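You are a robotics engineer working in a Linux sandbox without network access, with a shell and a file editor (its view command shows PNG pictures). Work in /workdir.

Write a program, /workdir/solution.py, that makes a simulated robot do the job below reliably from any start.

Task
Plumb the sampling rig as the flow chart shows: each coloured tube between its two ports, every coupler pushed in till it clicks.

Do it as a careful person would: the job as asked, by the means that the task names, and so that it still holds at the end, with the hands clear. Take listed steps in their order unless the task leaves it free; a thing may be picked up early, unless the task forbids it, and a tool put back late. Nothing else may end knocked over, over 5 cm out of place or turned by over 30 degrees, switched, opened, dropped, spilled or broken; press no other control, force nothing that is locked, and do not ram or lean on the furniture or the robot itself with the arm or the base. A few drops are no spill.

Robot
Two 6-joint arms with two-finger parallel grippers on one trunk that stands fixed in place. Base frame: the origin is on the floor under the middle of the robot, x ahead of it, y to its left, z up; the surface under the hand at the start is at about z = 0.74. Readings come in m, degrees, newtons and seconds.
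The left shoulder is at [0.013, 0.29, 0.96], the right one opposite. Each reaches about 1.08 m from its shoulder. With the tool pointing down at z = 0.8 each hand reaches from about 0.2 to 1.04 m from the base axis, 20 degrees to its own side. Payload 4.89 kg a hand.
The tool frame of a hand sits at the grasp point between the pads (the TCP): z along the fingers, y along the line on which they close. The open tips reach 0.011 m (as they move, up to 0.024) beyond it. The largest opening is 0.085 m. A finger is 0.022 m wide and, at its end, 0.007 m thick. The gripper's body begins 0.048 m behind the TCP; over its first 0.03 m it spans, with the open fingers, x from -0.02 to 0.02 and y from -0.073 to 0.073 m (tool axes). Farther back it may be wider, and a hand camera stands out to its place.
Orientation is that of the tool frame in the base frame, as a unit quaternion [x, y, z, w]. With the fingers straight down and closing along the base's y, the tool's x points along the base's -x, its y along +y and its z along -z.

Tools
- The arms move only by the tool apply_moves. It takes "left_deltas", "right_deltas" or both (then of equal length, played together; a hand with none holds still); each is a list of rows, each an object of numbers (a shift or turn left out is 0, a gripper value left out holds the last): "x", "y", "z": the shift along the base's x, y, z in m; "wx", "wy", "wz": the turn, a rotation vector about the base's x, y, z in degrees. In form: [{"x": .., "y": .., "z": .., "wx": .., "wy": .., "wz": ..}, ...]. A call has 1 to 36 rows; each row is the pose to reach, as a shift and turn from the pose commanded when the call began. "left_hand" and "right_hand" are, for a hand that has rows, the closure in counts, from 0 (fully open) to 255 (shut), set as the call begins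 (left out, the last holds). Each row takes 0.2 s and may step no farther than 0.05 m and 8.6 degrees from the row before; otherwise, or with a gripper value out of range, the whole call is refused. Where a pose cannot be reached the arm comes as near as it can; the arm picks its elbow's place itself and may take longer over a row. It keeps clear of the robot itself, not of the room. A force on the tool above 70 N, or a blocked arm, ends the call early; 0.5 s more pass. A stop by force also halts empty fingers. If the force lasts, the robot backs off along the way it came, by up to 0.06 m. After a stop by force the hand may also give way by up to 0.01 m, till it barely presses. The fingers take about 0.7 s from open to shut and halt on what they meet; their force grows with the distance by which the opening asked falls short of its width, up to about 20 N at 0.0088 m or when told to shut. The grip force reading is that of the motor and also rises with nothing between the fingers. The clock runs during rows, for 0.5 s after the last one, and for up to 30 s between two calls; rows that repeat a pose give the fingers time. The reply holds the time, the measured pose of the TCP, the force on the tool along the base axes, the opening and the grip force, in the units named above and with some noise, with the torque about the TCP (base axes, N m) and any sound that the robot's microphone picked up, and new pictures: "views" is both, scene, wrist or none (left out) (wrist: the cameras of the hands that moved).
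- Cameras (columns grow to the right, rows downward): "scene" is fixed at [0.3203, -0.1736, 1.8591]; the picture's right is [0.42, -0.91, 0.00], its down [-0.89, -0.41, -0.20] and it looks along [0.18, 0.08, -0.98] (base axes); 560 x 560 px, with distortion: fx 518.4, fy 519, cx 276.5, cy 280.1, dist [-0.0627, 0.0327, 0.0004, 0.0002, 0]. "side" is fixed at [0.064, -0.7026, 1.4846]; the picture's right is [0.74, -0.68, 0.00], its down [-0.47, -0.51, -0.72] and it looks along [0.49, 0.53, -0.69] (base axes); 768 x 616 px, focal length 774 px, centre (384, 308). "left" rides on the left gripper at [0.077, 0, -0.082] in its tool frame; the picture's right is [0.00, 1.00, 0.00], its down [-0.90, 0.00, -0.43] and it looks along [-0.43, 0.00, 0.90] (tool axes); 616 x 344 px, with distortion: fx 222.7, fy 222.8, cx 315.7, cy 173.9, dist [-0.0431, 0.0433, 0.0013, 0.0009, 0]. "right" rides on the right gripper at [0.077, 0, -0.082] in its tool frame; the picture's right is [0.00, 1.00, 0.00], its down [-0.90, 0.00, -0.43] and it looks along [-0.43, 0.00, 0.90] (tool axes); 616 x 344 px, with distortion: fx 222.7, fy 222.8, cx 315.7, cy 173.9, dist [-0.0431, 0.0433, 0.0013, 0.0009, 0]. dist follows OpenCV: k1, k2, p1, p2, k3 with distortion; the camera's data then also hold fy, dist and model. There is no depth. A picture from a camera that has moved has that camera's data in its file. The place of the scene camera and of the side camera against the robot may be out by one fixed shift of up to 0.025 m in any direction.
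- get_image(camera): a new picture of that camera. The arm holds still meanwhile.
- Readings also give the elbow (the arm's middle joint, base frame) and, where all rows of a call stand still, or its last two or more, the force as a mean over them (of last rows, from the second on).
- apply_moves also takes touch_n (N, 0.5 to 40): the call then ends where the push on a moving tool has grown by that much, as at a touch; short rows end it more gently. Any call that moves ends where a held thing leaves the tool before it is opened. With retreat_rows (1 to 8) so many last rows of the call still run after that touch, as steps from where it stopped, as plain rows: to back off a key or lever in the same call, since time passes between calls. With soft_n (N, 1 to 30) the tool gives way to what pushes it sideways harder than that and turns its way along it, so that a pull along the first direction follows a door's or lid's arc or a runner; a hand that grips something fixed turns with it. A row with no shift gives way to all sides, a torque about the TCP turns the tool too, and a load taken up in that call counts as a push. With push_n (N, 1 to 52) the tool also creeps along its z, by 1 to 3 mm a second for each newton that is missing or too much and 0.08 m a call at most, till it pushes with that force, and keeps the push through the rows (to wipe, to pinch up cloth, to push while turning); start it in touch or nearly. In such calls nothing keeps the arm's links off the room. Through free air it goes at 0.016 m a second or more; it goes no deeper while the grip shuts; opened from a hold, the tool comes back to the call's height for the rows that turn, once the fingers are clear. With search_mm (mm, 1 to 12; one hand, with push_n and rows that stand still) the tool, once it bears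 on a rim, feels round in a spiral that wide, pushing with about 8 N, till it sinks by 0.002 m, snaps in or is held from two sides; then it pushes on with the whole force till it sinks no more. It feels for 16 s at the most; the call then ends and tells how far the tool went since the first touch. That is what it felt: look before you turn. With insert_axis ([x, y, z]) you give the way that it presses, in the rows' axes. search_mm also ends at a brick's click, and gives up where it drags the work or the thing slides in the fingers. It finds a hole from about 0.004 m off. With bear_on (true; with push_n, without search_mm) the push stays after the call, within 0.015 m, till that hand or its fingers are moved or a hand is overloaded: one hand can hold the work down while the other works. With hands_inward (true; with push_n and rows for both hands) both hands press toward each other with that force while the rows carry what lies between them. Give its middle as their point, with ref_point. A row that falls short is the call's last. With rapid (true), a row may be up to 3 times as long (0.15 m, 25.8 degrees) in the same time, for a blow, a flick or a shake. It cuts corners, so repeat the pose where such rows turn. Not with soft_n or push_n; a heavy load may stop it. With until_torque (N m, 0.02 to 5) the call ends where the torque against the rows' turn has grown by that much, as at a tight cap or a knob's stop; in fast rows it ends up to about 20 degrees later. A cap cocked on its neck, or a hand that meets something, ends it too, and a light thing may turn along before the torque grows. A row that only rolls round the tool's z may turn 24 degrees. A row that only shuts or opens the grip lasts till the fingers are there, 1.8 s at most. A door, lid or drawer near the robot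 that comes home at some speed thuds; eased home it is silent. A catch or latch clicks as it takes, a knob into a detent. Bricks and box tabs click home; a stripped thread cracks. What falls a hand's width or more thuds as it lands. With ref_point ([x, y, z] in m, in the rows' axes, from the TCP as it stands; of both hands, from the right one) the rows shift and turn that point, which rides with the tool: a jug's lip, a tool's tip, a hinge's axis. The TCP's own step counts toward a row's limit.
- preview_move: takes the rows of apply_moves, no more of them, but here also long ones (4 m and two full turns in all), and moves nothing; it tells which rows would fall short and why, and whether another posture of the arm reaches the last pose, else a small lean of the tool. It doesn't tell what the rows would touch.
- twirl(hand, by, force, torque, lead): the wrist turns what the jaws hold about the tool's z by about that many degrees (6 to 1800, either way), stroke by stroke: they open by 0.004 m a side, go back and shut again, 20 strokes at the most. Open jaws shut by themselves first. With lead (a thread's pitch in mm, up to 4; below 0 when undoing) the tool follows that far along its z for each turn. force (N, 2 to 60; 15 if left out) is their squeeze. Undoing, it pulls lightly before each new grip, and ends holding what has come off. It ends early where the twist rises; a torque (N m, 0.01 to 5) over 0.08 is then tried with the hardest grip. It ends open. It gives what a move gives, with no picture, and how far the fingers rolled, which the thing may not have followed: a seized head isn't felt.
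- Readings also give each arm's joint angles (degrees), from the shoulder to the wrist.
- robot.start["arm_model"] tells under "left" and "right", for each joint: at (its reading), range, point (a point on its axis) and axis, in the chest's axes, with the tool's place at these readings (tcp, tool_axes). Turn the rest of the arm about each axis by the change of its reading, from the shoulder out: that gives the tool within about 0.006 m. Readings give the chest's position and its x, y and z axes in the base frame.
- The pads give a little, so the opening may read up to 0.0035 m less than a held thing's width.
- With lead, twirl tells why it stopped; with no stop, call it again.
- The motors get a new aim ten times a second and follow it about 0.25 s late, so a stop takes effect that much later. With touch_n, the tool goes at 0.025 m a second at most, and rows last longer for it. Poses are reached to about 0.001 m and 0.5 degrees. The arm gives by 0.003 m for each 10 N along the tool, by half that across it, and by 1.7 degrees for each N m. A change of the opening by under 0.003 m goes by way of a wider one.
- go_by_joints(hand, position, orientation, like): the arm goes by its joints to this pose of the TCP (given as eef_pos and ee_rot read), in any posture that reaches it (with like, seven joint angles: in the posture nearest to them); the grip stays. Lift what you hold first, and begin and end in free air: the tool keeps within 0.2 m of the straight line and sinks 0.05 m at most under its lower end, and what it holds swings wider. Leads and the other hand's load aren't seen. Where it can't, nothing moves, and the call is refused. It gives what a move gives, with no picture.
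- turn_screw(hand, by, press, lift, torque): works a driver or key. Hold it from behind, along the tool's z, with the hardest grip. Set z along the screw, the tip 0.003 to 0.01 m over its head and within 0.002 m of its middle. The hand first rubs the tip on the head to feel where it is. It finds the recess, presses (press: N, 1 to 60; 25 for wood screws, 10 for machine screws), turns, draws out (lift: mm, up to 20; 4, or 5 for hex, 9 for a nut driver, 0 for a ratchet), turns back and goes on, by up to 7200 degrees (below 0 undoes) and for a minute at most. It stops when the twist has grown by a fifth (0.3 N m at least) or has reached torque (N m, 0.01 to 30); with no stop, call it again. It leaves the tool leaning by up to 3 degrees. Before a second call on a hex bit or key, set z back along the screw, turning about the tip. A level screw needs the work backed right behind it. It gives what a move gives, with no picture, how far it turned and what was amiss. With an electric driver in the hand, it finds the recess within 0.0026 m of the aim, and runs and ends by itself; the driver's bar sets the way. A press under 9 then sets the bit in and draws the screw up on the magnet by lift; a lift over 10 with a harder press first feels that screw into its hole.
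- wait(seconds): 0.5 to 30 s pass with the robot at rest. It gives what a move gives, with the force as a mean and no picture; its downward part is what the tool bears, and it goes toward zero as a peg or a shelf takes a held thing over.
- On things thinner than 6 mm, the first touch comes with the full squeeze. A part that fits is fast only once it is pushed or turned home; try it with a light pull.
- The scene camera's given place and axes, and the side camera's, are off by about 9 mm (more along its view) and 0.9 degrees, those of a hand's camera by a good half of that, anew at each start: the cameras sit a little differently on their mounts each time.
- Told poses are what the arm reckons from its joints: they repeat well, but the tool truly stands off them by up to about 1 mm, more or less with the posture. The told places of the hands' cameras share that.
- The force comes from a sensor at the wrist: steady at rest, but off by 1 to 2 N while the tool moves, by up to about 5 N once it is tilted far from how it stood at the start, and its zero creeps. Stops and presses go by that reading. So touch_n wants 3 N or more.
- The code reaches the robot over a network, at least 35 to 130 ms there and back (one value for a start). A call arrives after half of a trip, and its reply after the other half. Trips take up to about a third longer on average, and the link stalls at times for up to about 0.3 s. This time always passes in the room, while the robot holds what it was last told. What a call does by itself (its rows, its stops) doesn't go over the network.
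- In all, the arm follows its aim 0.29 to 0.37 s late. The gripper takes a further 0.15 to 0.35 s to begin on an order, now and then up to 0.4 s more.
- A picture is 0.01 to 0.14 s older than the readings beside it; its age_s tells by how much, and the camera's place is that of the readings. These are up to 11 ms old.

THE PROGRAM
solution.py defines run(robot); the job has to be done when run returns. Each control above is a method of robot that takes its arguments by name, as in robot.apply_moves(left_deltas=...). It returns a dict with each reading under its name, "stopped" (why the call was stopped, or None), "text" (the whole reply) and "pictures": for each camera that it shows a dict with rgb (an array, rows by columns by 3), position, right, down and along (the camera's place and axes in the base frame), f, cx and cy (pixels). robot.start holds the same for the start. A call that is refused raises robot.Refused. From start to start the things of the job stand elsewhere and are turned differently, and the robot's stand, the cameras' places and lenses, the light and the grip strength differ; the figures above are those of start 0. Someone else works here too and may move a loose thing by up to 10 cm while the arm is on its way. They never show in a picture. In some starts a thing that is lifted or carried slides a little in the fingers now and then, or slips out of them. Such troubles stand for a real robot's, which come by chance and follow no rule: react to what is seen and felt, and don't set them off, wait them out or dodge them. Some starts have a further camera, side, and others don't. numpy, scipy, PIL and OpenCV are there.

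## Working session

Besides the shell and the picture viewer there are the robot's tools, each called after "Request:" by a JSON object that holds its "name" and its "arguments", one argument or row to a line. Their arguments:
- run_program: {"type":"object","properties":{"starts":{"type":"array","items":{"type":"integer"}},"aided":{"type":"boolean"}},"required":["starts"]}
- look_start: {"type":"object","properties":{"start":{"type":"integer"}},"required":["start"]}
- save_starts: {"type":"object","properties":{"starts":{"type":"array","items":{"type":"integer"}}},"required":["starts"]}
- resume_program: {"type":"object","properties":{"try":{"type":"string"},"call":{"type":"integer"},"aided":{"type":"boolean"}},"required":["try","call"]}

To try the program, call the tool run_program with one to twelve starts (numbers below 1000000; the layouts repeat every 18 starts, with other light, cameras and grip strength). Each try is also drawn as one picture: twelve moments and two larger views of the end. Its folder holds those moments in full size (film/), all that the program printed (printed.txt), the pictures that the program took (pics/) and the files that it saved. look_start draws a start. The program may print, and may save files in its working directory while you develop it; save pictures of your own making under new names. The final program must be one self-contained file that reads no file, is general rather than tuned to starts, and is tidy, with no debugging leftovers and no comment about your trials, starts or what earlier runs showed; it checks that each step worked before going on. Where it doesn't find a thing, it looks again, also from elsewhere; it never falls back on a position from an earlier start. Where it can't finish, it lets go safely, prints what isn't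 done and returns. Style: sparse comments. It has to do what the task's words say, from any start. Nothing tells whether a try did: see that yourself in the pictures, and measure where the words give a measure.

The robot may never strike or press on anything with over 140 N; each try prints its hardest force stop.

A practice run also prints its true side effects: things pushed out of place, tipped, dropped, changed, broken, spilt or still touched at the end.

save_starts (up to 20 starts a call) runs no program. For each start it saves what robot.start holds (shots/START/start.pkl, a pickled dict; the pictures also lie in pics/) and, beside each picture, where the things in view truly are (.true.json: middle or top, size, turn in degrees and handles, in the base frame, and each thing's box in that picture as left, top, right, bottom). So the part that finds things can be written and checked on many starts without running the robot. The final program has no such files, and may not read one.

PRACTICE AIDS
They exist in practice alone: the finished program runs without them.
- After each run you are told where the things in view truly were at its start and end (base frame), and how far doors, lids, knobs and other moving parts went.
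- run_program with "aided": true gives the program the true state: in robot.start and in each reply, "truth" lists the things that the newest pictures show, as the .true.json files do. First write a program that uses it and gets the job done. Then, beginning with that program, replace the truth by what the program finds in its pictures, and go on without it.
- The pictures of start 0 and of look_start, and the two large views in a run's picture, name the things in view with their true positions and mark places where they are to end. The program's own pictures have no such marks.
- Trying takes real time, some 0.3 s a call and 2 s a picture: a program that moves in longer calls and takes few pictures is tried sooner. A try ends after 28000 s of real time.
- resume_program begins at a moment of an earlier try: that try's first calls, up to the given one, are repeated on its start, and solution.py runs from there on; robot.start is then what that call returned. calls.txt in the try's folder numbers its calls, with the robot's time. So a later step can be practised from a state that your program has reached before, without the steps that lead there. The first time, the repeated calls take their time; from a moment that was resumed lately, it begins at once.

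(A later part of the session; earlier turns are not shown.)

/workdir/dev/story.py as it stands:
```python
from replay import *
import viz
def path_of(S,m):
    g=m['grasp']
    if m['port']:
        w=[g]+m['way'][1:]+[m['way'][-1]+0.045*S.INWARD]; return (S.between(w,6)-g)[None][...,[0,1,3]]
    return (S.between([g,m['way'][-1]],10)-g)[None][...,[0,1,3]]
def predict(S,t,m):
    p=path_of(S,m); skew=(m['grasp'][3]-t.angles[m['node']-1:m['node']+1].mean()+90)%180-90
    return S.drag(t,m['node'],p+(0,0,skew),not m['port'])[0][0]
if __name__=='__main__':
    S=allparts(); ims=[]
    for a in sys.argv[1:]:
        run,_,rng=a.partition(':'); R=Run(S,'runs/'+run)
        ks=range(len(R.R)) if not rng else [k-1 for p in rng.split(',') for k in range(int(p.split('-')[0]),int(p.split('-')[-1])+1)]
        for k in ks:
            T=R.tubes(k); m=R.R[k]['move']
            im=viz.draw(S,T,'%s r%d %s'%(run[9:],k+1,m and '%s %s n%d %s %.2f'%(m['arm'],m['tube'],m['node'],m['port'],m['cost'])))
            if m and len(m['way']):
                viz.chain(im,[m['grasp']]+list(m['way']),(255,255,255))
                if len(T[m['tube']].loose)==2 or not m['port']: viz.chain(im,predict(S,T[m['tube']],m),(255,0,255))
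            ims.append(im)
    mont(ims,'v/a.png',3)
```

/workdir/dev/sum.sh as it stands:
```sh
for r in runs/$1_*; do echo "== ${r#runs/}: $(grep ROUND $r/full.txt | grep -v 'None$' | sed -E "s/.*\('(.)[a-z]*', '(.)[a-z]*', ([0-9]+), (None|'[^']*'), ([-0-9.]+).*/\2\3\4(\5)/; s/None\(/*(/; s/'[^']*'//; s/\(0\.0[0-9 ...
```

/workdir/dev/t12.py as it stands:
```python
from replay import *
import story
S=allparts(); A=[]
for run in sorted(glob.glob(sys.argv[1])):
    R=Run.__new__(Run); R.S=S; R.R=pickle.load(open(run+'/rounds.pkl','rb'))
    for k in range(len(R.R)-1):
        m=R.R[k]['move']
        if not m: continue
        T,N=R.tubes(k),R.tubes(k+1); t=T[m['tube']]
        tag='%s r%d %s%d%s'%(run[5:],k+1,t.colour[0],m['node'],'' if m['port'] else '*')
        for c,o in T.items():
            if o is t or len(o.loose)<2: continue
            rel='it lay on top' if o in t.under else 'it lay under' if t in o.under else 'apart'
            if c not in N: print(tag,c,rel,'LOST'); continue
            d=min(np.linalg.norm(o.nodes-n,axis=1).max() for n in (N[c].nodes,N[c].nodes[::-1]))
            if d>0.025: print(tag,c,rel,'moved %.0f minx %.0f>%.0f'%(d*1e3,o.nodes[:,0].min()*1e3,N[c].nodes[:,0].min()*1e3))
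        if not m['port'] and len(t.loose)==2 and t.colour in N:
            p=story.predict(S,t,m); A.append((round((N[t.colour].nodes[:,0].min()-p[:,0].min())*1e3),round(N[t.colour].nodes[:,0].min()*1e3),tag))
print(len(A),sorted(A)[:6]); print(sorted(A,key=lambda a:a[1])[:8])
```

```bash
cd /workdir && bash dev/sum.sh 012 | grep -v -E "FAILED|refuse" | cut -c1-230; python dev/t12.py 'runs/012*'
```

```text
== 012_start10: r17*(-2.48) g1(0.25) y17(0.4) g1*(-2.48) y1 y1 r1 r1(-0.92) r17 r17 g1(0.79) g17 b1 b17  snaps 9 second 0 search 1
    r2:   #57 t=73.4 heard: thud
    r2:  INJECT drop 4 12 0.0
    r5:  SET DOWN [-0.07, -0.03, 0.01, 0.0, 15.0, 0.0] 0.008
    r7:  INJECT slip half in
    r8:  INJECT doubt True
    r9:  SET DOWN [-0.07, -0.26, 0.01, 0.0, 15.0, 0.0] 0.007
== 012_start11: g1 g17 b1(0.43) b17(0.14) b1 y17*(-6.21) y1 r17(0.57) y6*(-1.5) y1*(-4.69) r1 y17 y1  snaps 9 second 0 search 1
    r2:  INJECT offset (0, 0, 0.005)
    r3:  SET DOWN [-0.07, 0.42, 0.01, 100.0, 15.0, 0.0] 0.008
    r6:  INJECT offset (-0.006, 0, 0)
    r7:  SET DOWN [-0.19, 0.09, 0.01, 100.0, 15.0, 0.0] 0.007
    r8:  INJECT doubt True
== 012_start12: b17*(-3.05) g17 g1 g1(-0.92) b17 b1 b1 b1(-0.92) y17(1.61) y4*(-4.12) r17*(-2.66) y1 r1 r17  snaps 10 second 0 search 0
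    r3:  INJECT slip half in
    r5:  INJECT doubt True
    r6:  SET DOWN [-0.11, 0.26, 0.01, 50.0, 15.0, 0.0] 0.008
    r7:  INJECT slip half in
    r9:  INJECT doubt True
== 012_start13: r17*(-3.82) g1(1.3) y17*(-1.95) g1(0.15) g17 g17 y17(0.46) y6*(-4.7) y1 y1 y1(-0.92) r1 r17 b1(0.35) b17  snaps 10 second 0 search 2
    r2:  SET DOWN [-0.15, 0.13, 0.01, 100.0, 15.0, 0.0] 0.007
    r4:  INJECT doubt True
    r5:  SET DOWN [-0.07, 0.03, 0.01, 0.0, 15.0, 0.0] 0.008
    r9:  SET DOWN [-0.19, 0.05, 0.01, 100.0, 15.0, 0.0] 0.007
    r10:  INJECT slip half in
== 012_start17: r17*(-3.65) y17 y1 y1(-0.92) y17 r17 r1 g17(0.22) g1 b1 b17  snaps 10 second 0 search 1
    r2:  INJECT offset (0, 0, 0.0035)
    r2:  INJECT doubt True
    r2:  SET DOWN [-0.15, -0.25, 0.01, -100.0, 15.0, 0.0] 0.01
    r3:  INJECT slip half in
    r4:  INJECT doubt True
== 012_start3: r10*(-2.27) r8*(-2.33) r8*(-2.08) r8*(-2.78) r17*(-2.91) r6*(-1.91) g1*(-4.95) g17 g1 g1 b1*(-4.29) g1(-0.92) g1(-0.92) g1(-0.92) g1(-0.92) y17(1.14) y1 g3*(-2.61) r1 r17 b17 b1 g1  snaps 10 second 2 search 1
    r1:  INJECT drop 1 6 0.0
    r2:  INJECT drop 5 6 0.0041
    r2:  SET DOWN [-0.23, -0.33, 0.0, -85.93, 0.0, 0.0] 0.006
    r3:  SET DOWN [-0.2, -0.29, 0.0, -51.41, -0.1, 0.46] 0.005
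    r4:  SET DOWN [-0.24, -0.21, 0.0, -68.37, -0.06, -0.32] 0.005
    r9:  INJECT doubt True
    r9:  INJECT doubt True
    r9:  SET DOWN [-0.15, 0.17, 0.01, 50.0, 15.0, 0.0] 0.007
    r10:  INJECT slip half in
    r18:   #421 t=679.1 heard: thud
== 012_start6: g17(0.31) g1 g1(0.18) g1(0.5) b17 b1 b1 y1(0.81) r17*(-4.06) y17 r1 r17 r17  snaps 8 second 0 search 3
    r2:  SET DOWN [-0.11, 0.17, 0.01, 50.0, 15.0, 0.0] 0.007
    r3:  SET DOWN [-0.11, 0.17, 0.01, 50.0, 15.0, 0.0] 0.008
    r6:  SET DOWN [-0.07, 0.26, 0.01, 0.0, 15.0, 0.0] 0.007
    r9:  INJECT offset (0.004, 0, 0.003)
    r12:  SET DOWN [-0.07, -0.26, 0.01, 0.0, 15.0, 0.0] 0.008
== 012_start9: b17*(-3.74) y17 g8*(-2.07) y17(-0.92) y1 y1(0.3) r1 r1 r17 g1(0.53) g17 b17 b1  snaps 8 second 0 search 0
    r1:  INJECT offset (0.004, 0, 0.003)
    r2:  INJECT slip half in
    r5:  SET DOWN [-0.07, -0.03, 0.01, 0.0, 15.0, 0.0] 0.008
    r7:  INJECT offset (-0.006, 0, 0)
    r7:  SET DOWN [-0.19, -0.11, 0.01, 100.0, 15.0, 0.0] 0.007
012_start13 r2 g1 yellow apart moved 40 minx -107>-80
012_start13 r7 y17 red apart moved 37 minx -232>-240
012_start3 r2 r8* yellow it lay under moved 86 minx -81>-154
012_start3 r4 r8* yellow it lay under moved 27 minx -169>-185
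012_start3 r5 r17* yellow it lay under moved 40 minx -185>-210
21 [(-37, -160, '012_start9 r3 g8*'), (-10, -156, '012_start10 r4 g1*'), (-8, -207, '012_start3 r7 g1*'), (-7, -202, '012_start10 r1 r17*'), (-6, -189, '012_start9 r1 b17*'), (-2, -244, '012_start3 r4 r8*')]
[(-1, -251, '012_start6 r9 r17*'), (-2, -244, '012_start3 r4 r8*'), (1, -243, '012_start3 r11 b1*'), (1, -242, '012_start17 r1 r17*'), (8, -235, '012_start3 r6 r6*'), (5, -232, '012_start12 r1 b17*'), (7, -232, '012_start13 r1 r17*'), (17, -220, '012_start11 r9 y6*')]
```

```bash
cd /workdir && cat build.sh && wc -l src/*.py && cat src/p5.py
```

```text
#!/bin/bash
cd /workdir
if [ "$1" = final ]; then cat src/p[1-5].py | grep -v '#DBG$' > solution.py
else cat src/p[1-5].py dev/wrap.py "$@" > solution.py; fi
python -m py_compile solution.py && wc -l solution.py
  257 src/p1.py
   93 src/p2.py
  260 src/p3.py
  315 src/p4.py
  189 src/p5.py
 1114 total


SURVEY = ((-0.065, 0.19, 0.23, -19), (-0.18, 0.26, 0.24, 0), (-0.05, 0.46, 0.25, -19))
SECOND_LOOK = ((-0.17, 0.44, 0.2, 0), (-0.04, 0.33, 0.18, -6), (-0.13, 0.17, 0.18, 4))
FINGERS_AT_FACE = -0.0115


class Job:
    def __init__(self, hands):
        self.hands, self.views, self.seated = hands, [], set()
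        self.planner = Planner(hands.arms[0].origin[0])

    def survey(self, thorough):
        self.views = []
        for poses in (SURVEY, SECOND_LOOK):
            for x, y, z, tilt in poses:
                self.views += self.hands.look_from(lambda side: pose_at((x, side * y, z), 0, tilt), grip=NARROW)
            was = set(self.seated)  #DBG
            self.seated &= {port for colour in CHART for port in CHART[colour] if shows_coupler(self.views, colour, port)}
            if was != self.seated: print("  UNSEATED", was - self.seated)  #DBG
            tubes = find_tubes(self.views, self.seated)
            if sum(tube.seen.all() for tube in tubes) == len(CHART) and not thorough:
                break
            print("  second look", FITS)  #DBG
        return tubes

    def choose(self, tubes):
        """The best move that a hand can reach, that hand and the other one."""
        arms = self.hands.arms
        for move in self.planner.moves(tubes):
            middle = arms[0].to_base(np.mean([move.grasp, *move.way[-1:]], axis=0))[0]
            way = [backed(move.grasp, 0.17), move.grasp, *move.way]
            if move.port:
                way.append(pose_at(port_point(move.port), 0, TILT))
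            for arm, idle in sorted(itertools.permutations(arms), key=lambda pair: -pair[0].side * middle[1]):
                if self.hands.can_reach({arm: way + [backed(way[-1], 0.15)], idle: [idle.parked]}):
                    return move, arm, idle
        return None

    def look_again(self, arm, move):
        """The grasp as corrected from close by, or None if the tube is no longer there."""
        view, tube = self.hands.look(arm), move.tube
        if move.node in COUPLER_NODES:
            before = tube.ends[COUPLER_NODES.index(move.node)]
            now, error = fit_coupler([view], tube.colour, before, spread=SAME_LEVEL)
            print("  close", ((now - before) * [1e3, 1e3, 1e3, 1, 1]).round(1), round(error, 3))  #DBG
            if error > 0.08 or np.linalg.norm(now[:3] - before[:3]) > 0.007 or abs(now[3] - before[3]) > 15:
                return None
            return move.grasp + np.r_[(now - before)[:4], 0, 0] * bool(move.way)
        span = np.linspace(-0.009, 0.009, 19)
        section = place(pose_at(tube.nodes[move.node], tube.angles[move.node], 0), corners((0,), span, span))
        section = section[section[:, 2] > 0.002]
        close, *far = (seen.sample(seen.colour[tube.colour], section) for seen in [view] + self.views)
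        agreement = close * sum(far)
        if agreement.max() < 0.8:
            return None
        middle = np.average(section, axis=0, weights=agreement ** 3)
        print("  bare", ((middle - tube.nodes[move.node]) * 1e3).round(1), middle[2].round(4), agreement.max().round(1))  #DBG
        return np.r_[middle[:2], move.grasp[2:]]

    def pick(self, arm, grasp, bare):
        hands = self.hands
        arm.resync()
        hands.go(arm, grasp - 0.002 * bare * UP, step=0.005, touch_n=5)
        print("  down", ((arm.pose - grasp) * [1e3, 1e3, 1e3, 1, 1, 1]).round(1), arm.force.round(1), end="")  #DBG
        if arm.pose[2] > grasp[2] + 0.003:
            return False
        if bare:
            arm.resync()
            hands.go(arm, arm.aim + 0.0015 * UP)
        hands.go(arm, grip=SHUT, rest=2)
        print(" shut", arm.opening, arm.force.round(1))  #DBG
        return 0.001 < arm.opening < 0.008 if bare else 0.0125 < arm.opening < 0.016

    def line_up(self, arm, colour, port):
        """The pose that puts the held coupler's tip at the port's rim, or None if it has slid too far in the fingers."""
        level = arm.pose - TILT * LEAN
        rise, pitch, error = fit_held(self.hands.look(arm), colour, np.r_[place(level, GRIP_BACK * X), level[3:]])
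        print("  held", round(rise * 1e3, 1), round(pitch, 1), round(error, 3), arm.opening)  #DBG
        if error > 0.2 or abs(rise) > 0.0045 or abs(pitch) > 12:
            if self.planner.failures[colour] % 3 < 2 or arm.opening < 0.01:
                return None
            rise = pitch = 0
        rise, pitch = rise * (abs(rise) > 0.001), np.clip(pitch, -12, 5) * (abs(pitch) > 4)
        return pose_at(port_point(port) - (TIP + GRIP_BACK) * X - rise * Z, 0, TILT - pitch)

    def holds_against(self, arm, pull):
        """Whether the coupler stays put as the hand is drawn back by this much."""
        self.hands.go(arm, arm.pose, rest=1)
        seat = arm.pose
        kept = self.hands.go(arm, seat - pull * INWARD, step=0.001, rest=2)
        print("  pull", ((arm.pose - seat)[0] * 1e3).round(1), arm.force.round(1))  #DBG
        return kept and seat[0] - arm.pose[0] < 0.001 and self.hands.go(arm, seat)

    def push_home(self, arm):
        hands = self.hands
        for further in (0.008, 0.003, 0.002):
            if hands.clicked or arm.force[0] < -22 or arm.pose[0] > FINGERS_AT_FACE:
                break
            if not hands.go(arm, np.r_[arm.aim[0] + further, arm.pose[1:]], step=0.001, rest=2):
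                return False
            print("  home", (arm.pose[0] * 1e3).round(1), arm.force.round(1), hands.clicked)  #DBG
        return self.holds_against(arm, 0.002 if hands.clicked else 0.006)

    def plug(self, arm, colour, port):
        hands = self.hands
        ready = pose_at(port_point(port) - (TIP + GRIP_BACK + 0.02) * X, 0, TILT)
        for _ in range(2):
            if not hands.go(arm, ready, step=0.015, rest=2):
                return False
            arm.resync()
            at_rim = self.line_up(arm, colour, port)
            if at_rim is None:
                return False
            hands.clicked = False
            if hands.go(arm, at_rim - 0.006 * INWARD, step=0.005, touch_n=7):
                hands.go(arm, at_rim + 0.017 * INWARD, step=0.0015, touch_n=7)
            print("  push", ((arm.pose - at_rim) * [1e3, 1e3, 1e3, 1, 1, 1]).round(1), arm.force.round(1))  #DBG
            if arm.opening < 0.005:
                return False
            if arm.pose[0] - at_rim[0] < 0.006:
                hands.go(arm, rest=2, push_n=16, search_mm=5, insert_axis=attitude(arm.heading)[:, 0].tolist())
                print("  SEARCH", ((arm.pose - at_rim) * [1e3, 1e3, 1e3, 1, 1, 1]).round(1), arm.force.round(1))  #DBG
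            if self.push_home(arm):
                return True
            if not hands.go(arm, np.r_[ready[0], arm.pose[1:]], step=0.0015, touch_n=14):
                hands.go(arm, arm.pose, grip=NARROW, rest=6)
                return False
        return False

    def carry(self, arm, move):
        self.hands.clicked = False
        if not move.way:
            return self.push_home(arm) or self.plug(arm, move.tube.colour, move.port)
        arrived = self.hands.go(arm, *move.way, step=0.02, turn=7)
        return arrived and (not move.port or self.plug(arm, move.tube.colour, move.port))

    def set_down(self, arm, move):
        spot = self.planner.resting_place(move) if move.port else np.r_[arm.aim[:2], move.grasp[2], arm.aim[3:]]
        clear = np.r_[min(arm.aim[0], -0.06), arm.aim[1:]]
        self.hands.go(arm, clear, np.r_[spot[:2], clear[2], spot[3:]], step=0.02, turn=7)
        self.hands.go(arm, spot, step=0.005, touch_n=4)
        print("  SET DOWN", spot.round(2).tolist(), arm.pose[2].round(3))  #DBG

    def let_go(self, arm, grip):
        self.hands.go(arm, grip=grip, rest=1)
        self.hands.go(arm, backed(arm.aim, 0.03), step=0.015)
        self.hands.go(arm, backed(arm.aim, max(0.0, 0.19 - arm.aim[2])))

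    def perform(self, move, arm, idle):
        hands = self.hands
        near = (hands.move({arm: [backed(move.grasp, 0.17)], idle: [idle.parked]}, grip=move.grip)
                and hands.go(arm, backed(move.grasp, 0.04), step=0.03, rest=1))
        grasp = self.look_again(arm, move) if near else None
        taken = grasp is not None and self.pick(arm, grasp, move.node not in COUPLER_NODES)
        done = taken and self.carry(arm, move)
        if taken and not done and 0.001 < arm.opening < 0.017:
            self.set_down(arm, move)
        self.let_go(arm, move.grip)
        if not done: print("  FAILED")  #DBG
        return done

    def work(self):
        fruitless = 0
        for _ in range(45):
            tubes = self.survey(thorough=fruitless > 0)
            choice = self.choose(tubes)
            _note(self, tubes, choice)  #DBG
            fruitless = 0 if choice else fruitless + 1
            if len(self.seated) == len(PORTS) or fruitless > 2:
                return
            if choice:
                move, done = choice[0], self.perform(*choice)
                self.planner.note(move, done)
                if done and move.port:
                    self.seated.add(move.port)
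            elif fruitless == 2:
                self.planner = Planner(self.hands.arms[0].origin[0])


def run(robot):
    hands = Hands(robot)
    if not (find_rig(hands) and measure_rig(hands)):
        print("Not done: the rig and its ports were not found, so no tube is plugged in.")
        return
    job = Job(hands)
    job.work()
    left_open = [f"{colour} tube to {port}" for colour in CHART for port in CHART[colour] if port not in job.seated]
    print("Not done: " + ", ".join(left_open) if left_open else "All four tubes are plugged in.")
```

```bash
cd /workdir && cat runs/012_start3/full.txt | cut -c1-220
```

```text
cal left 17 0.14 0.47 [ 0.6746 -0.0495  0.7389  0.0853] [ 4.29 -0.38 -1.05  0.49 -1.61  1.4   5.    0.01 -0.17 -0.06]
cal right 16 0.14 0.41 [ 0.6746 -0.0508  0.7385 -0.0247] [ 4.35 -1.67 -1.51  0.38 -2.4   1.15 -9.44 -0.16  0.05  0.17]
ROUND 1 #31 ('right', 'red', 10, None, -2.27, [-0.083, -0.364, 0.004, -123.615, 0.0, 0.0])
  bare [ 0.1 -0.   1.2] 0.0063 2.9
   #35 t=40.4 stopped in row 9 (right hand): the force on the tool changed by as much as was asked; the commanded pose now lies on the row's line, as far along as t
  down [ 0.6 -0.6  0.1  0.1  0.1 -0.1] [ 0.3 -0.9  1.7] shut 0.0044 [-0.1 -0.7  0.5]
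  INJECT drop 1 6 0.0
  FAILED
ROUND 2 #53 ('right', 'red', 8, None, -2.33, [-0.117, -0.33, 0.004, -125.93, 0.0, 0.0])
  bare [-0.1  0.1  0.7] 0.009 3.0
   #57 t=77.9 stopped in row 9 (right hand): the force on the tool changed by as much as was asked; the commanded pose now lies on the row's line, as far along as t
  down [ 0.3  0.2  0.  -0.3 -0.2 -0.1] [-0.3 -0.5  1.1] shut 0.0041 [ 0.2 -0.4  0.4]
  INJECT drop 5 6 0.0041
   #64 t=88.4 stopped in row 2 (right hand): the force on the tool changed by as much as was asked; the commanded pose now lies on the row's line, as far along as t
  SET DOWN [-0.23, -0.33, 0.0, -85.93, 0.0, 0.0] 0.006
  FAILED
ROUND 3 #77 ('right', 'red', 8, None, -2.08, [-0.169, -0.353, 0.004, -91.16, 0.0, 0.0])
  bare [ 0.7 -0.   1.1] 0.0076 3.0
   #81 t=119.7 stopped in row 9 (right hand): the force on the tool changed by as much as was asked; the commanded pose now lies on the row's line, as far along as t
  down [ 0.6 -0.  -0.2 -0.1 -0.1 -0.1] [-0.6 -0.2  0.7] shut 0.0044 [-0.3 -0.3  0.1]
   #84 t=125.0 stopped in row 8 (right hand): the force on the tool passed its limit at 70 N (the readings are from after the stop); the commanded pose is now the me
   #86 t=127.1 stopped in row 1 (right hand): the force on the tool changed by as much as was asked; the commanded pose now lies on the row's line, as far along as t
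  SET DOWN [-0.2, -0.29, 0.0, -51.41, -0.1, 0.46] 0.005
  FAILED
ROUND 4 #99 ('right', 'red', 8, None, -2.78, [-0.189, -0.302, 0.004, -88.096, 0.0, 0.0])
  bare [ 0.6 -0.   1.4] 0.0077 3.0
   #103 t=159.4 stopped in row 9 (right hand): the force on the tool changed by as much as was asked; the commanded pose now lies on the row's line, as far along as t
  down [ 0.1  0.5 -0.1 -0.3 -0.1 -0.1] [0.3 0.2 1.4] shut 0.0044 [0.1 0.2 0.9]
   #106 t=164.7 stopped in row 8 (right hand): the force on the tool passed its limit at 70 N (the readings are from after the stop); the commanded pose is now the me
   #108 t=166.9 stopped in row 1 (right hand): the force on the tool changed by as much as was asked; the commanded pose now lies on the row's line, as far along as t
  SET DOWN [-0.24, -0.21, 0.0, -68.37, -0.06, -0.32] 0.005
  FAILED
ROUND 5 #121 ('right', 'red', 17, None, -2.91, [-0.234, -0.409, 0.007, -79.62, 0.0, 0.0])
  close [0.6 1.4 0.  0.3 0. ] 0.004
  down [ 0.3 -0.7  0.3 -0.3 -0.1 -0.2] [0.4 0.3 0.5] shut 0.0139 [ 0.5 -0.1  0.3]
ROUND 6 #140 ('right', 'red', 6, None, -1.91, [-0.212, -0.298, 0.004, -110.228, 0.0, 0.0])
  bare [ 0.2 -0.1  1.8] 0.0096 3.0
   #144 t=229.9 stopped in row 9 (right hand): the force on the tool changed by as much as was asked; the commanded pose now lies on the row's line, as far along as t
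  down [ 0.   0.4 -0.1  0.  -0.4 -0.2] [0.5 0.2 1. ] shut 0.0041 [0.5 0.4 0.6]
ROUND 7 #160 ('left', 'green', 1, None, -4.95, [-0.087, 0.349, 0.007, 80.355, 0.0, 0.0])
  close [ 0.2 -0.2 -0.   0.1 -0. ] 0.017
  down [ 0.   0.1 -0.3  0.4  0.2 -0.1] [ 0.3 -0.5  0.5] shut 0.0139 [ 0.1 -0.4  0.3]
ROUND 8 #179 ('right', 'green', 17, 'meter IN', 0.03, [-0.134, 0.044, 0.007, -69.068, 15.017, 0.0])
  close [0.5 1.  0.  0.5 0. ] 0.015
  down [0.3 0.5 1.  0.1 0.1 0.1] [-1.7  0.9  2.9] shut 0.0139 [-1.8  0.8  3.6]
  held -1.2 1.0 0.016 0.0139
   #189 t=308.6 stopped in row 14 (right hand): the force on the tool changed by as much as was asked; the commanded pose now lies on the row's line, as far along as 
  push [ 9.3  0.5  0.1 -0.2  0.2  0.1] [0.9 0.5 0. ]
   #190 t=311.5 heard: snap
  home -15.3 [-9.5 -0.9  0.9] True
  pull -0.1 [ 8.1  2.5 -3.8]
ROUND 9 #206 ('left', 'green', 1, 'sensor OUT', 0.0, [-0.226, 0.224, 0.007, 115.113, 14.96, 0.0])
  close [-0.1 -0.1  0.   0.5 -0. ] 0.022
  down [ 0.3 -0.6  0.   0.1  0.1  0.1] [-0.3  0.1  0. ] shut 0.0145 [0.4 0.6 1.3]
  held 0.6 2.0 0.022 0.0145
   #216 t=356.2 stopped in row 14 (left hand): the force on the tool changed by as much as was asked; the commanded pose now lies on the row's line, as far along as t
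  push [ 9.4 -0.1 -0.1 -0.3 -0.1 -0.1] [ 3.1 -0.9 -1.1]
   #217 t=359.1 heard: snap
  home -15.9 [-7.8  1.2  1.7] True
  pull -0.1 [ 7.1 -0.1 -1. ]
  INJECT doubt True
   #221 t=367.7 heard: pop
  held 0.6 1.5 0.021 0.0145
   #225 t=373.6 stopped in row 14 (left hand): the force on the tool changed by as much as was asked; the commanded pose now lies on the row's line, as far along as t
  push [ 9.  -0.3 -0.3  0.3 -0.1  0.1] [ 1.6 -0.6 -1. ]
   #226 t=376.5 heard: snap
  home -15.8 [-8.1  1.5  1.4] True
  pull 0.0 [ 6.7 -0.8 -1.8]
  INJECT doubt True
   #230 t=385.4 heard: pop
  SET DOWN [-0.15, 0.17, 0.01, 50.0, 15.0, 0.0] 0.007
  FAILED
ROUND 10 #245 ('left', 'green', 1, 'sensor OUT', 0.0, [-0.191, 0.22, 0.007, 94.521, 14.938, 0.0])
  close [-0.  -0.1  0.  -0.  -0. ] 0.018
  down [ 0.1  0.1  0.7 -0.1  0.2 -0.1] [-0.4  0.7  0.5] shut 0.0148 [-0.4  0.4  0.3]
  held 0.1 2.0 0.023 0.0148
   #255 t=428.5 stopped in row 14 (left hand): the force on the tool changed by as much as was asked; the commanded pose now lies on the row's line, as far along as t
  push [ 9.9 -0.2 -0.1  0.  -0.3  0.1] [ 0.2 -0.9 -0.2]
  INJECT slip half in
  FAILED
ROUND 11 #269 ('left', 'blue', 1, None, -4.29, [-0.14, 0.46, 0.007, -77.919, 0.0, 0.0])
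  close [ 0.3  0.3  0.   0.1 -0. ] 0.009
  down [ 0.1 -0.3  0.  -0.3 -0.1  0.1] [ 0.1 -0.1  0.2] shut 0.0139 [ 0.  -0.   0.3]
ROUND 12 #288 ('left', 'green', 1, 'sensor OUT', -0.92, [-0.018, 0.17, 0.045, 0.0, 15.0, 0.0])
  close [-0.1  0.   0.   0.9  0.1] 0.107
  FAILED
ROUND 13 #304 ('left', 'green', 1, 'sensor OUT', -0.92, [-0.018, 0.17, 0.045, 0.0, 15.0, 0.0])
  close [-0.9 -0.3  0.   1.   0.1] 0.102
  FAILED
ROUND 14 #320 ('left', 'green', 1, 'sensor OUT', -0.92, [-0.018, 0.17, 0.045, 0.0, 15.0, 0.0])
  close [-0.7 -0.3  0.   1.4  0. ] 0.092
  FAILED
ROUND 15 #336 ('left', 'green', 1, 'sensor OUT', -0.92, [-0.018, 0.17, 0.045, 0.0, 15.0, 0.0])
  close [-0.4 -0.5  0.   1.   0.1] 0.097
  FAILED
ROUND 16 #352 ('right', 'yellow', 17, 'pump IN', 1.14, [-0.065, -0.434, 0.007, -59.918, 15.016, 0.0])
  close [0.4 0.5 0.  0.1 0. ] 0.008
   #356 t=573.8 stopped in row 9 (right hand): the force on the tool changed by as much as was asked; the commanded pose now lies on the row's line, as far along as t
  down [-0.1  0.3  0.8  0.1 -0.1 -0.3] [-0.6 -0.4  0.2] shut 0.0139 [-0.3  0.3  0.7]
  held -0.8 4.0 0.024 0.0139
   #362 t=586.7 stopped in row 12 (right hand): the force on the tool changed by as much as was asked; the commanded pose now lies on the row's line, as far along as 
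  push [ 7.6  0.1  0.1  0.2 -0.1 -0.7] [ 1.3 -0.2 -0.1]
  home -17.9 [-12.   -2.6   2.4] False
   #364 t=591.4 heard: snap
  home -15.5 [-14.8  -3.3   2.4] True
  pull 0.0 [ 5.3 -1.4 -1. ]
ROUND 17 #380 ('right', 'yellow', 1, 'meter OUT', 0.0, [-0.267, 0.002, 0.007, 126.71, 15.025, 0.0])
  close [ 1.1 -0.3  0.   0.4  0. ] 0.01
  down [ 0.4  0.3  1.   0.2 -0.1 -0.3] [ 0.6 -0.5  0.3] shut 0.0139 [ 0.5 -0.2  1.2]
  held -1.6 1.0 0.031 0.0139
   #390 t=633.5 stopped in row 14 (right hand): the force on the tool changed by as much as was asked; the commanded pose now lies on the row's line, as far along as 
  push [ 9.1  0.1 -0.1 -0.2 -0.3 -0.1] [-1.5 -0.4 -0.5]
   #391 t=636.4 heard: snap
  home -15.2 [-10.4  -0.1   1.3] True
  pull 0.0 [ 5.   1.5 -1.6]
ROUND 18 #407 ('left', 'green', 3, None, -2.61, [-0.06, 0.169, 0.004, 6.499, 0.0, 0.0])
  bare [ 0.  -0.2  0. ] 0.0427 4.9
   #411 t=664.9 stopped in row 9 (left hand): the force on the tool changed by as much as was asked; the commanded pose now lies on the row's line, as far along as th
  down [-0.8 -0.1 -0.8  0.2  0.1  0.1] [ 0.2 -0.6  0.6] shut 0.0015 [ 0.3 -0.4  0.4]
   #421 t=679.1 heard: thud
  second look {'blue': [0.017, 0.025, 0.28], 'green': [0.01], 'yellow': [0.28], 'red': [0.016, 0.01, 0.28]}
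  second look {'blue': [0.024, 0.017, 0.28], 'green': [0.01], 'yellow': [0.28], 'red': [0.01, 0.015, 0.28]}
ROUND 19 #436 ('right', 'red', 1, 'pump OUT', 0.03, [-0.218, -0.184, 0.007, 83.945, 15.004, 0.0])
  close [ 0.9 -0.1 -0.  -0.2 -0. ] 0.008
   #440 t=707.5 stopped in row 9 (right hand): the force on the tool changed by as much as was asked; the commanded pose now lies on the row's line, as far along as t
  down [-0.  -0.7  0.7  0.1 -0.2  0.2] [-0.3  0.2  0.5] shut 0.0139 [-0.5 -0.7  1.2]
  held -0.8 -0.5 0.02 0.0139
   #446 t=718.6 stopped in row 8 (right hand): the force on the tool changed by as much as was asked; the commanded pose now lies on the row's line, as far along as t
  push [-0.2  0.3 -0.9  0.1 -0.6  0.2] [-2.2 -0.5 -0.1]
   #447 t=723.3 the right tool went since the first touch: [0.0141, -0.0002, 0.0028] | heard: snap | stopped in row 3 (right hand): it sank and bears again, or is held from two sides; the commanded pose is now the measur
  SEARCH [13.6  0.3  1.9 -0.2 -1.4  0.1] [-7.8 -1.   1. ]
  pull 0.0 [ 4.4  0.3 -2.4]
ROUND 20 #463 ('right', 'red', 17, 'waste IN', 0.0, [-0.27, -0.264, 0.007, -131.077, 15.003, 0.0])
  close [ 1.3  0.7  0.  -0.3  0. ] 0.007
   #467 t=753.6 stopped in row 8 (right hand): the force on the tool changed by as much as was asked; the commanded pose now lies on the row's line, as far along as t
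  down [-0.3  0.3  0.9  0.1  0.1  0.2] [-0.2 -0.   0.9] shut 0.0139 [-1.   0.4  1.1]
  held -1.4 0.0 0.023 0.0139
   #473 t=767.2 stopped in row 13 (right hand): the force on the tool changed by as much as was asked; the commanded pose now lies on the row's line, as far along as 
  push [ 8.8  0.3 -0.3  0.3 -0.2 -0. ] [-1.1 -0.2  0.2]
   #474 t=770.1 heard: snap
  home -15.5 [-9.6  0.7  1.9] True
  pull 0.0 [ 5.3  1.1 -0.9]
ROUND 21 #490 ('left', 'blue', 17, 'sensor IN', 0.03, [-0.107, 0.227, 0.007, -60.332, 15.008, 0.0])
  close [ 0.8 -0.3  0.  -0.6  0. ] 0.016
  down [ 0.3  0.1 -0.   0.2  0.2  0.2] [ 1.  -1.2 -0.2] shut 0.0139 [ 0.6 -1.3  0.7]
  held -0.2 2.0 0.021 0.0139
   #500 t=807.7 stopped in row 14 (left hand): the force on the tool changed by as much as was asked; the commanded pose now lies on the row's line, as far along as t
  push [9.8 0.1 0.6 0.1 0.1 0.3] [ 0.8 -0.1 -0.9]
   #501 t=810.6 heard: snap
  home -15.3 [-8.2 -1.1  1.7] True
  pull 0.0 [ 8.2 -3.5 -1.4]
ROUND 22 #517 ('left', 'blue', 1, 'sample OUT', 0.0, [-0.255, 0.281, 0.007, 126.639, 14.998, 0.0])
  close [-0.2 -0.2  0.   0.2 -0. ] 0.016
  down [-0.2 -0.1  0.1 -0.3 -0.1  0.1] [0.  0.3 0.6] shut 0.0145 [0.  0.7 0.8]
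  held -0.4 0.5 0.026 0.0145
   #527 t=851.0 stopped in row 14 (left hand): the force on the tool changed by as much as was asked; the commanded pose now lies on the row's line, as far along as t
  push [ 9.6 -0.2 -0.1 -0.3  0.1  0.4] [ 1.4  0.7 -0.7]
   #528 t=853.9 heard: snap
  home -15.4 [-7.9  1.3  1.6] True
  pull -0.3 [ 9.5 -0.2 -2.3]
ROUND 23 #544 ('left', 'green', 1, 'sensor OUT', 0.0, [-0.295, 0.152, 0.007, 124.016, 14.972, 0.0])
  close [ 0.4  0.3 -0.  -0.3 -0. ] 0.02
   #548 t=881.1 stopped in row 9 (left hand): the force on the tool changed by as much as was asked; the commanded pose now lies on the row's line, as far along as th
  down [-0.3 -0.4  0.   0.4  0.1  0.2] [-0.1  0.9  0.9] shut 0.0139 [0.2 0.8 1.3]
  held 0.1 2.0 0.022 0.0139
   #554 t=894.1 stopped in row 14 (left hand): the force on the tool changed by as much as was asked; the commanded pose now lies on the row's line, as far along as t
  push [ 9.5 -0.2  0.2  0.   0.1 -0.1] [ 1.8 -0.5 -1.3]
   #555 t=897.0 heard: snap
  home -15.9 [-8.1  1.9  1.5] True
  pull -0.2 [ 9.3  0.9 -1.4]
ROUND 24 #570 None
All four tubes are plugged in.
```

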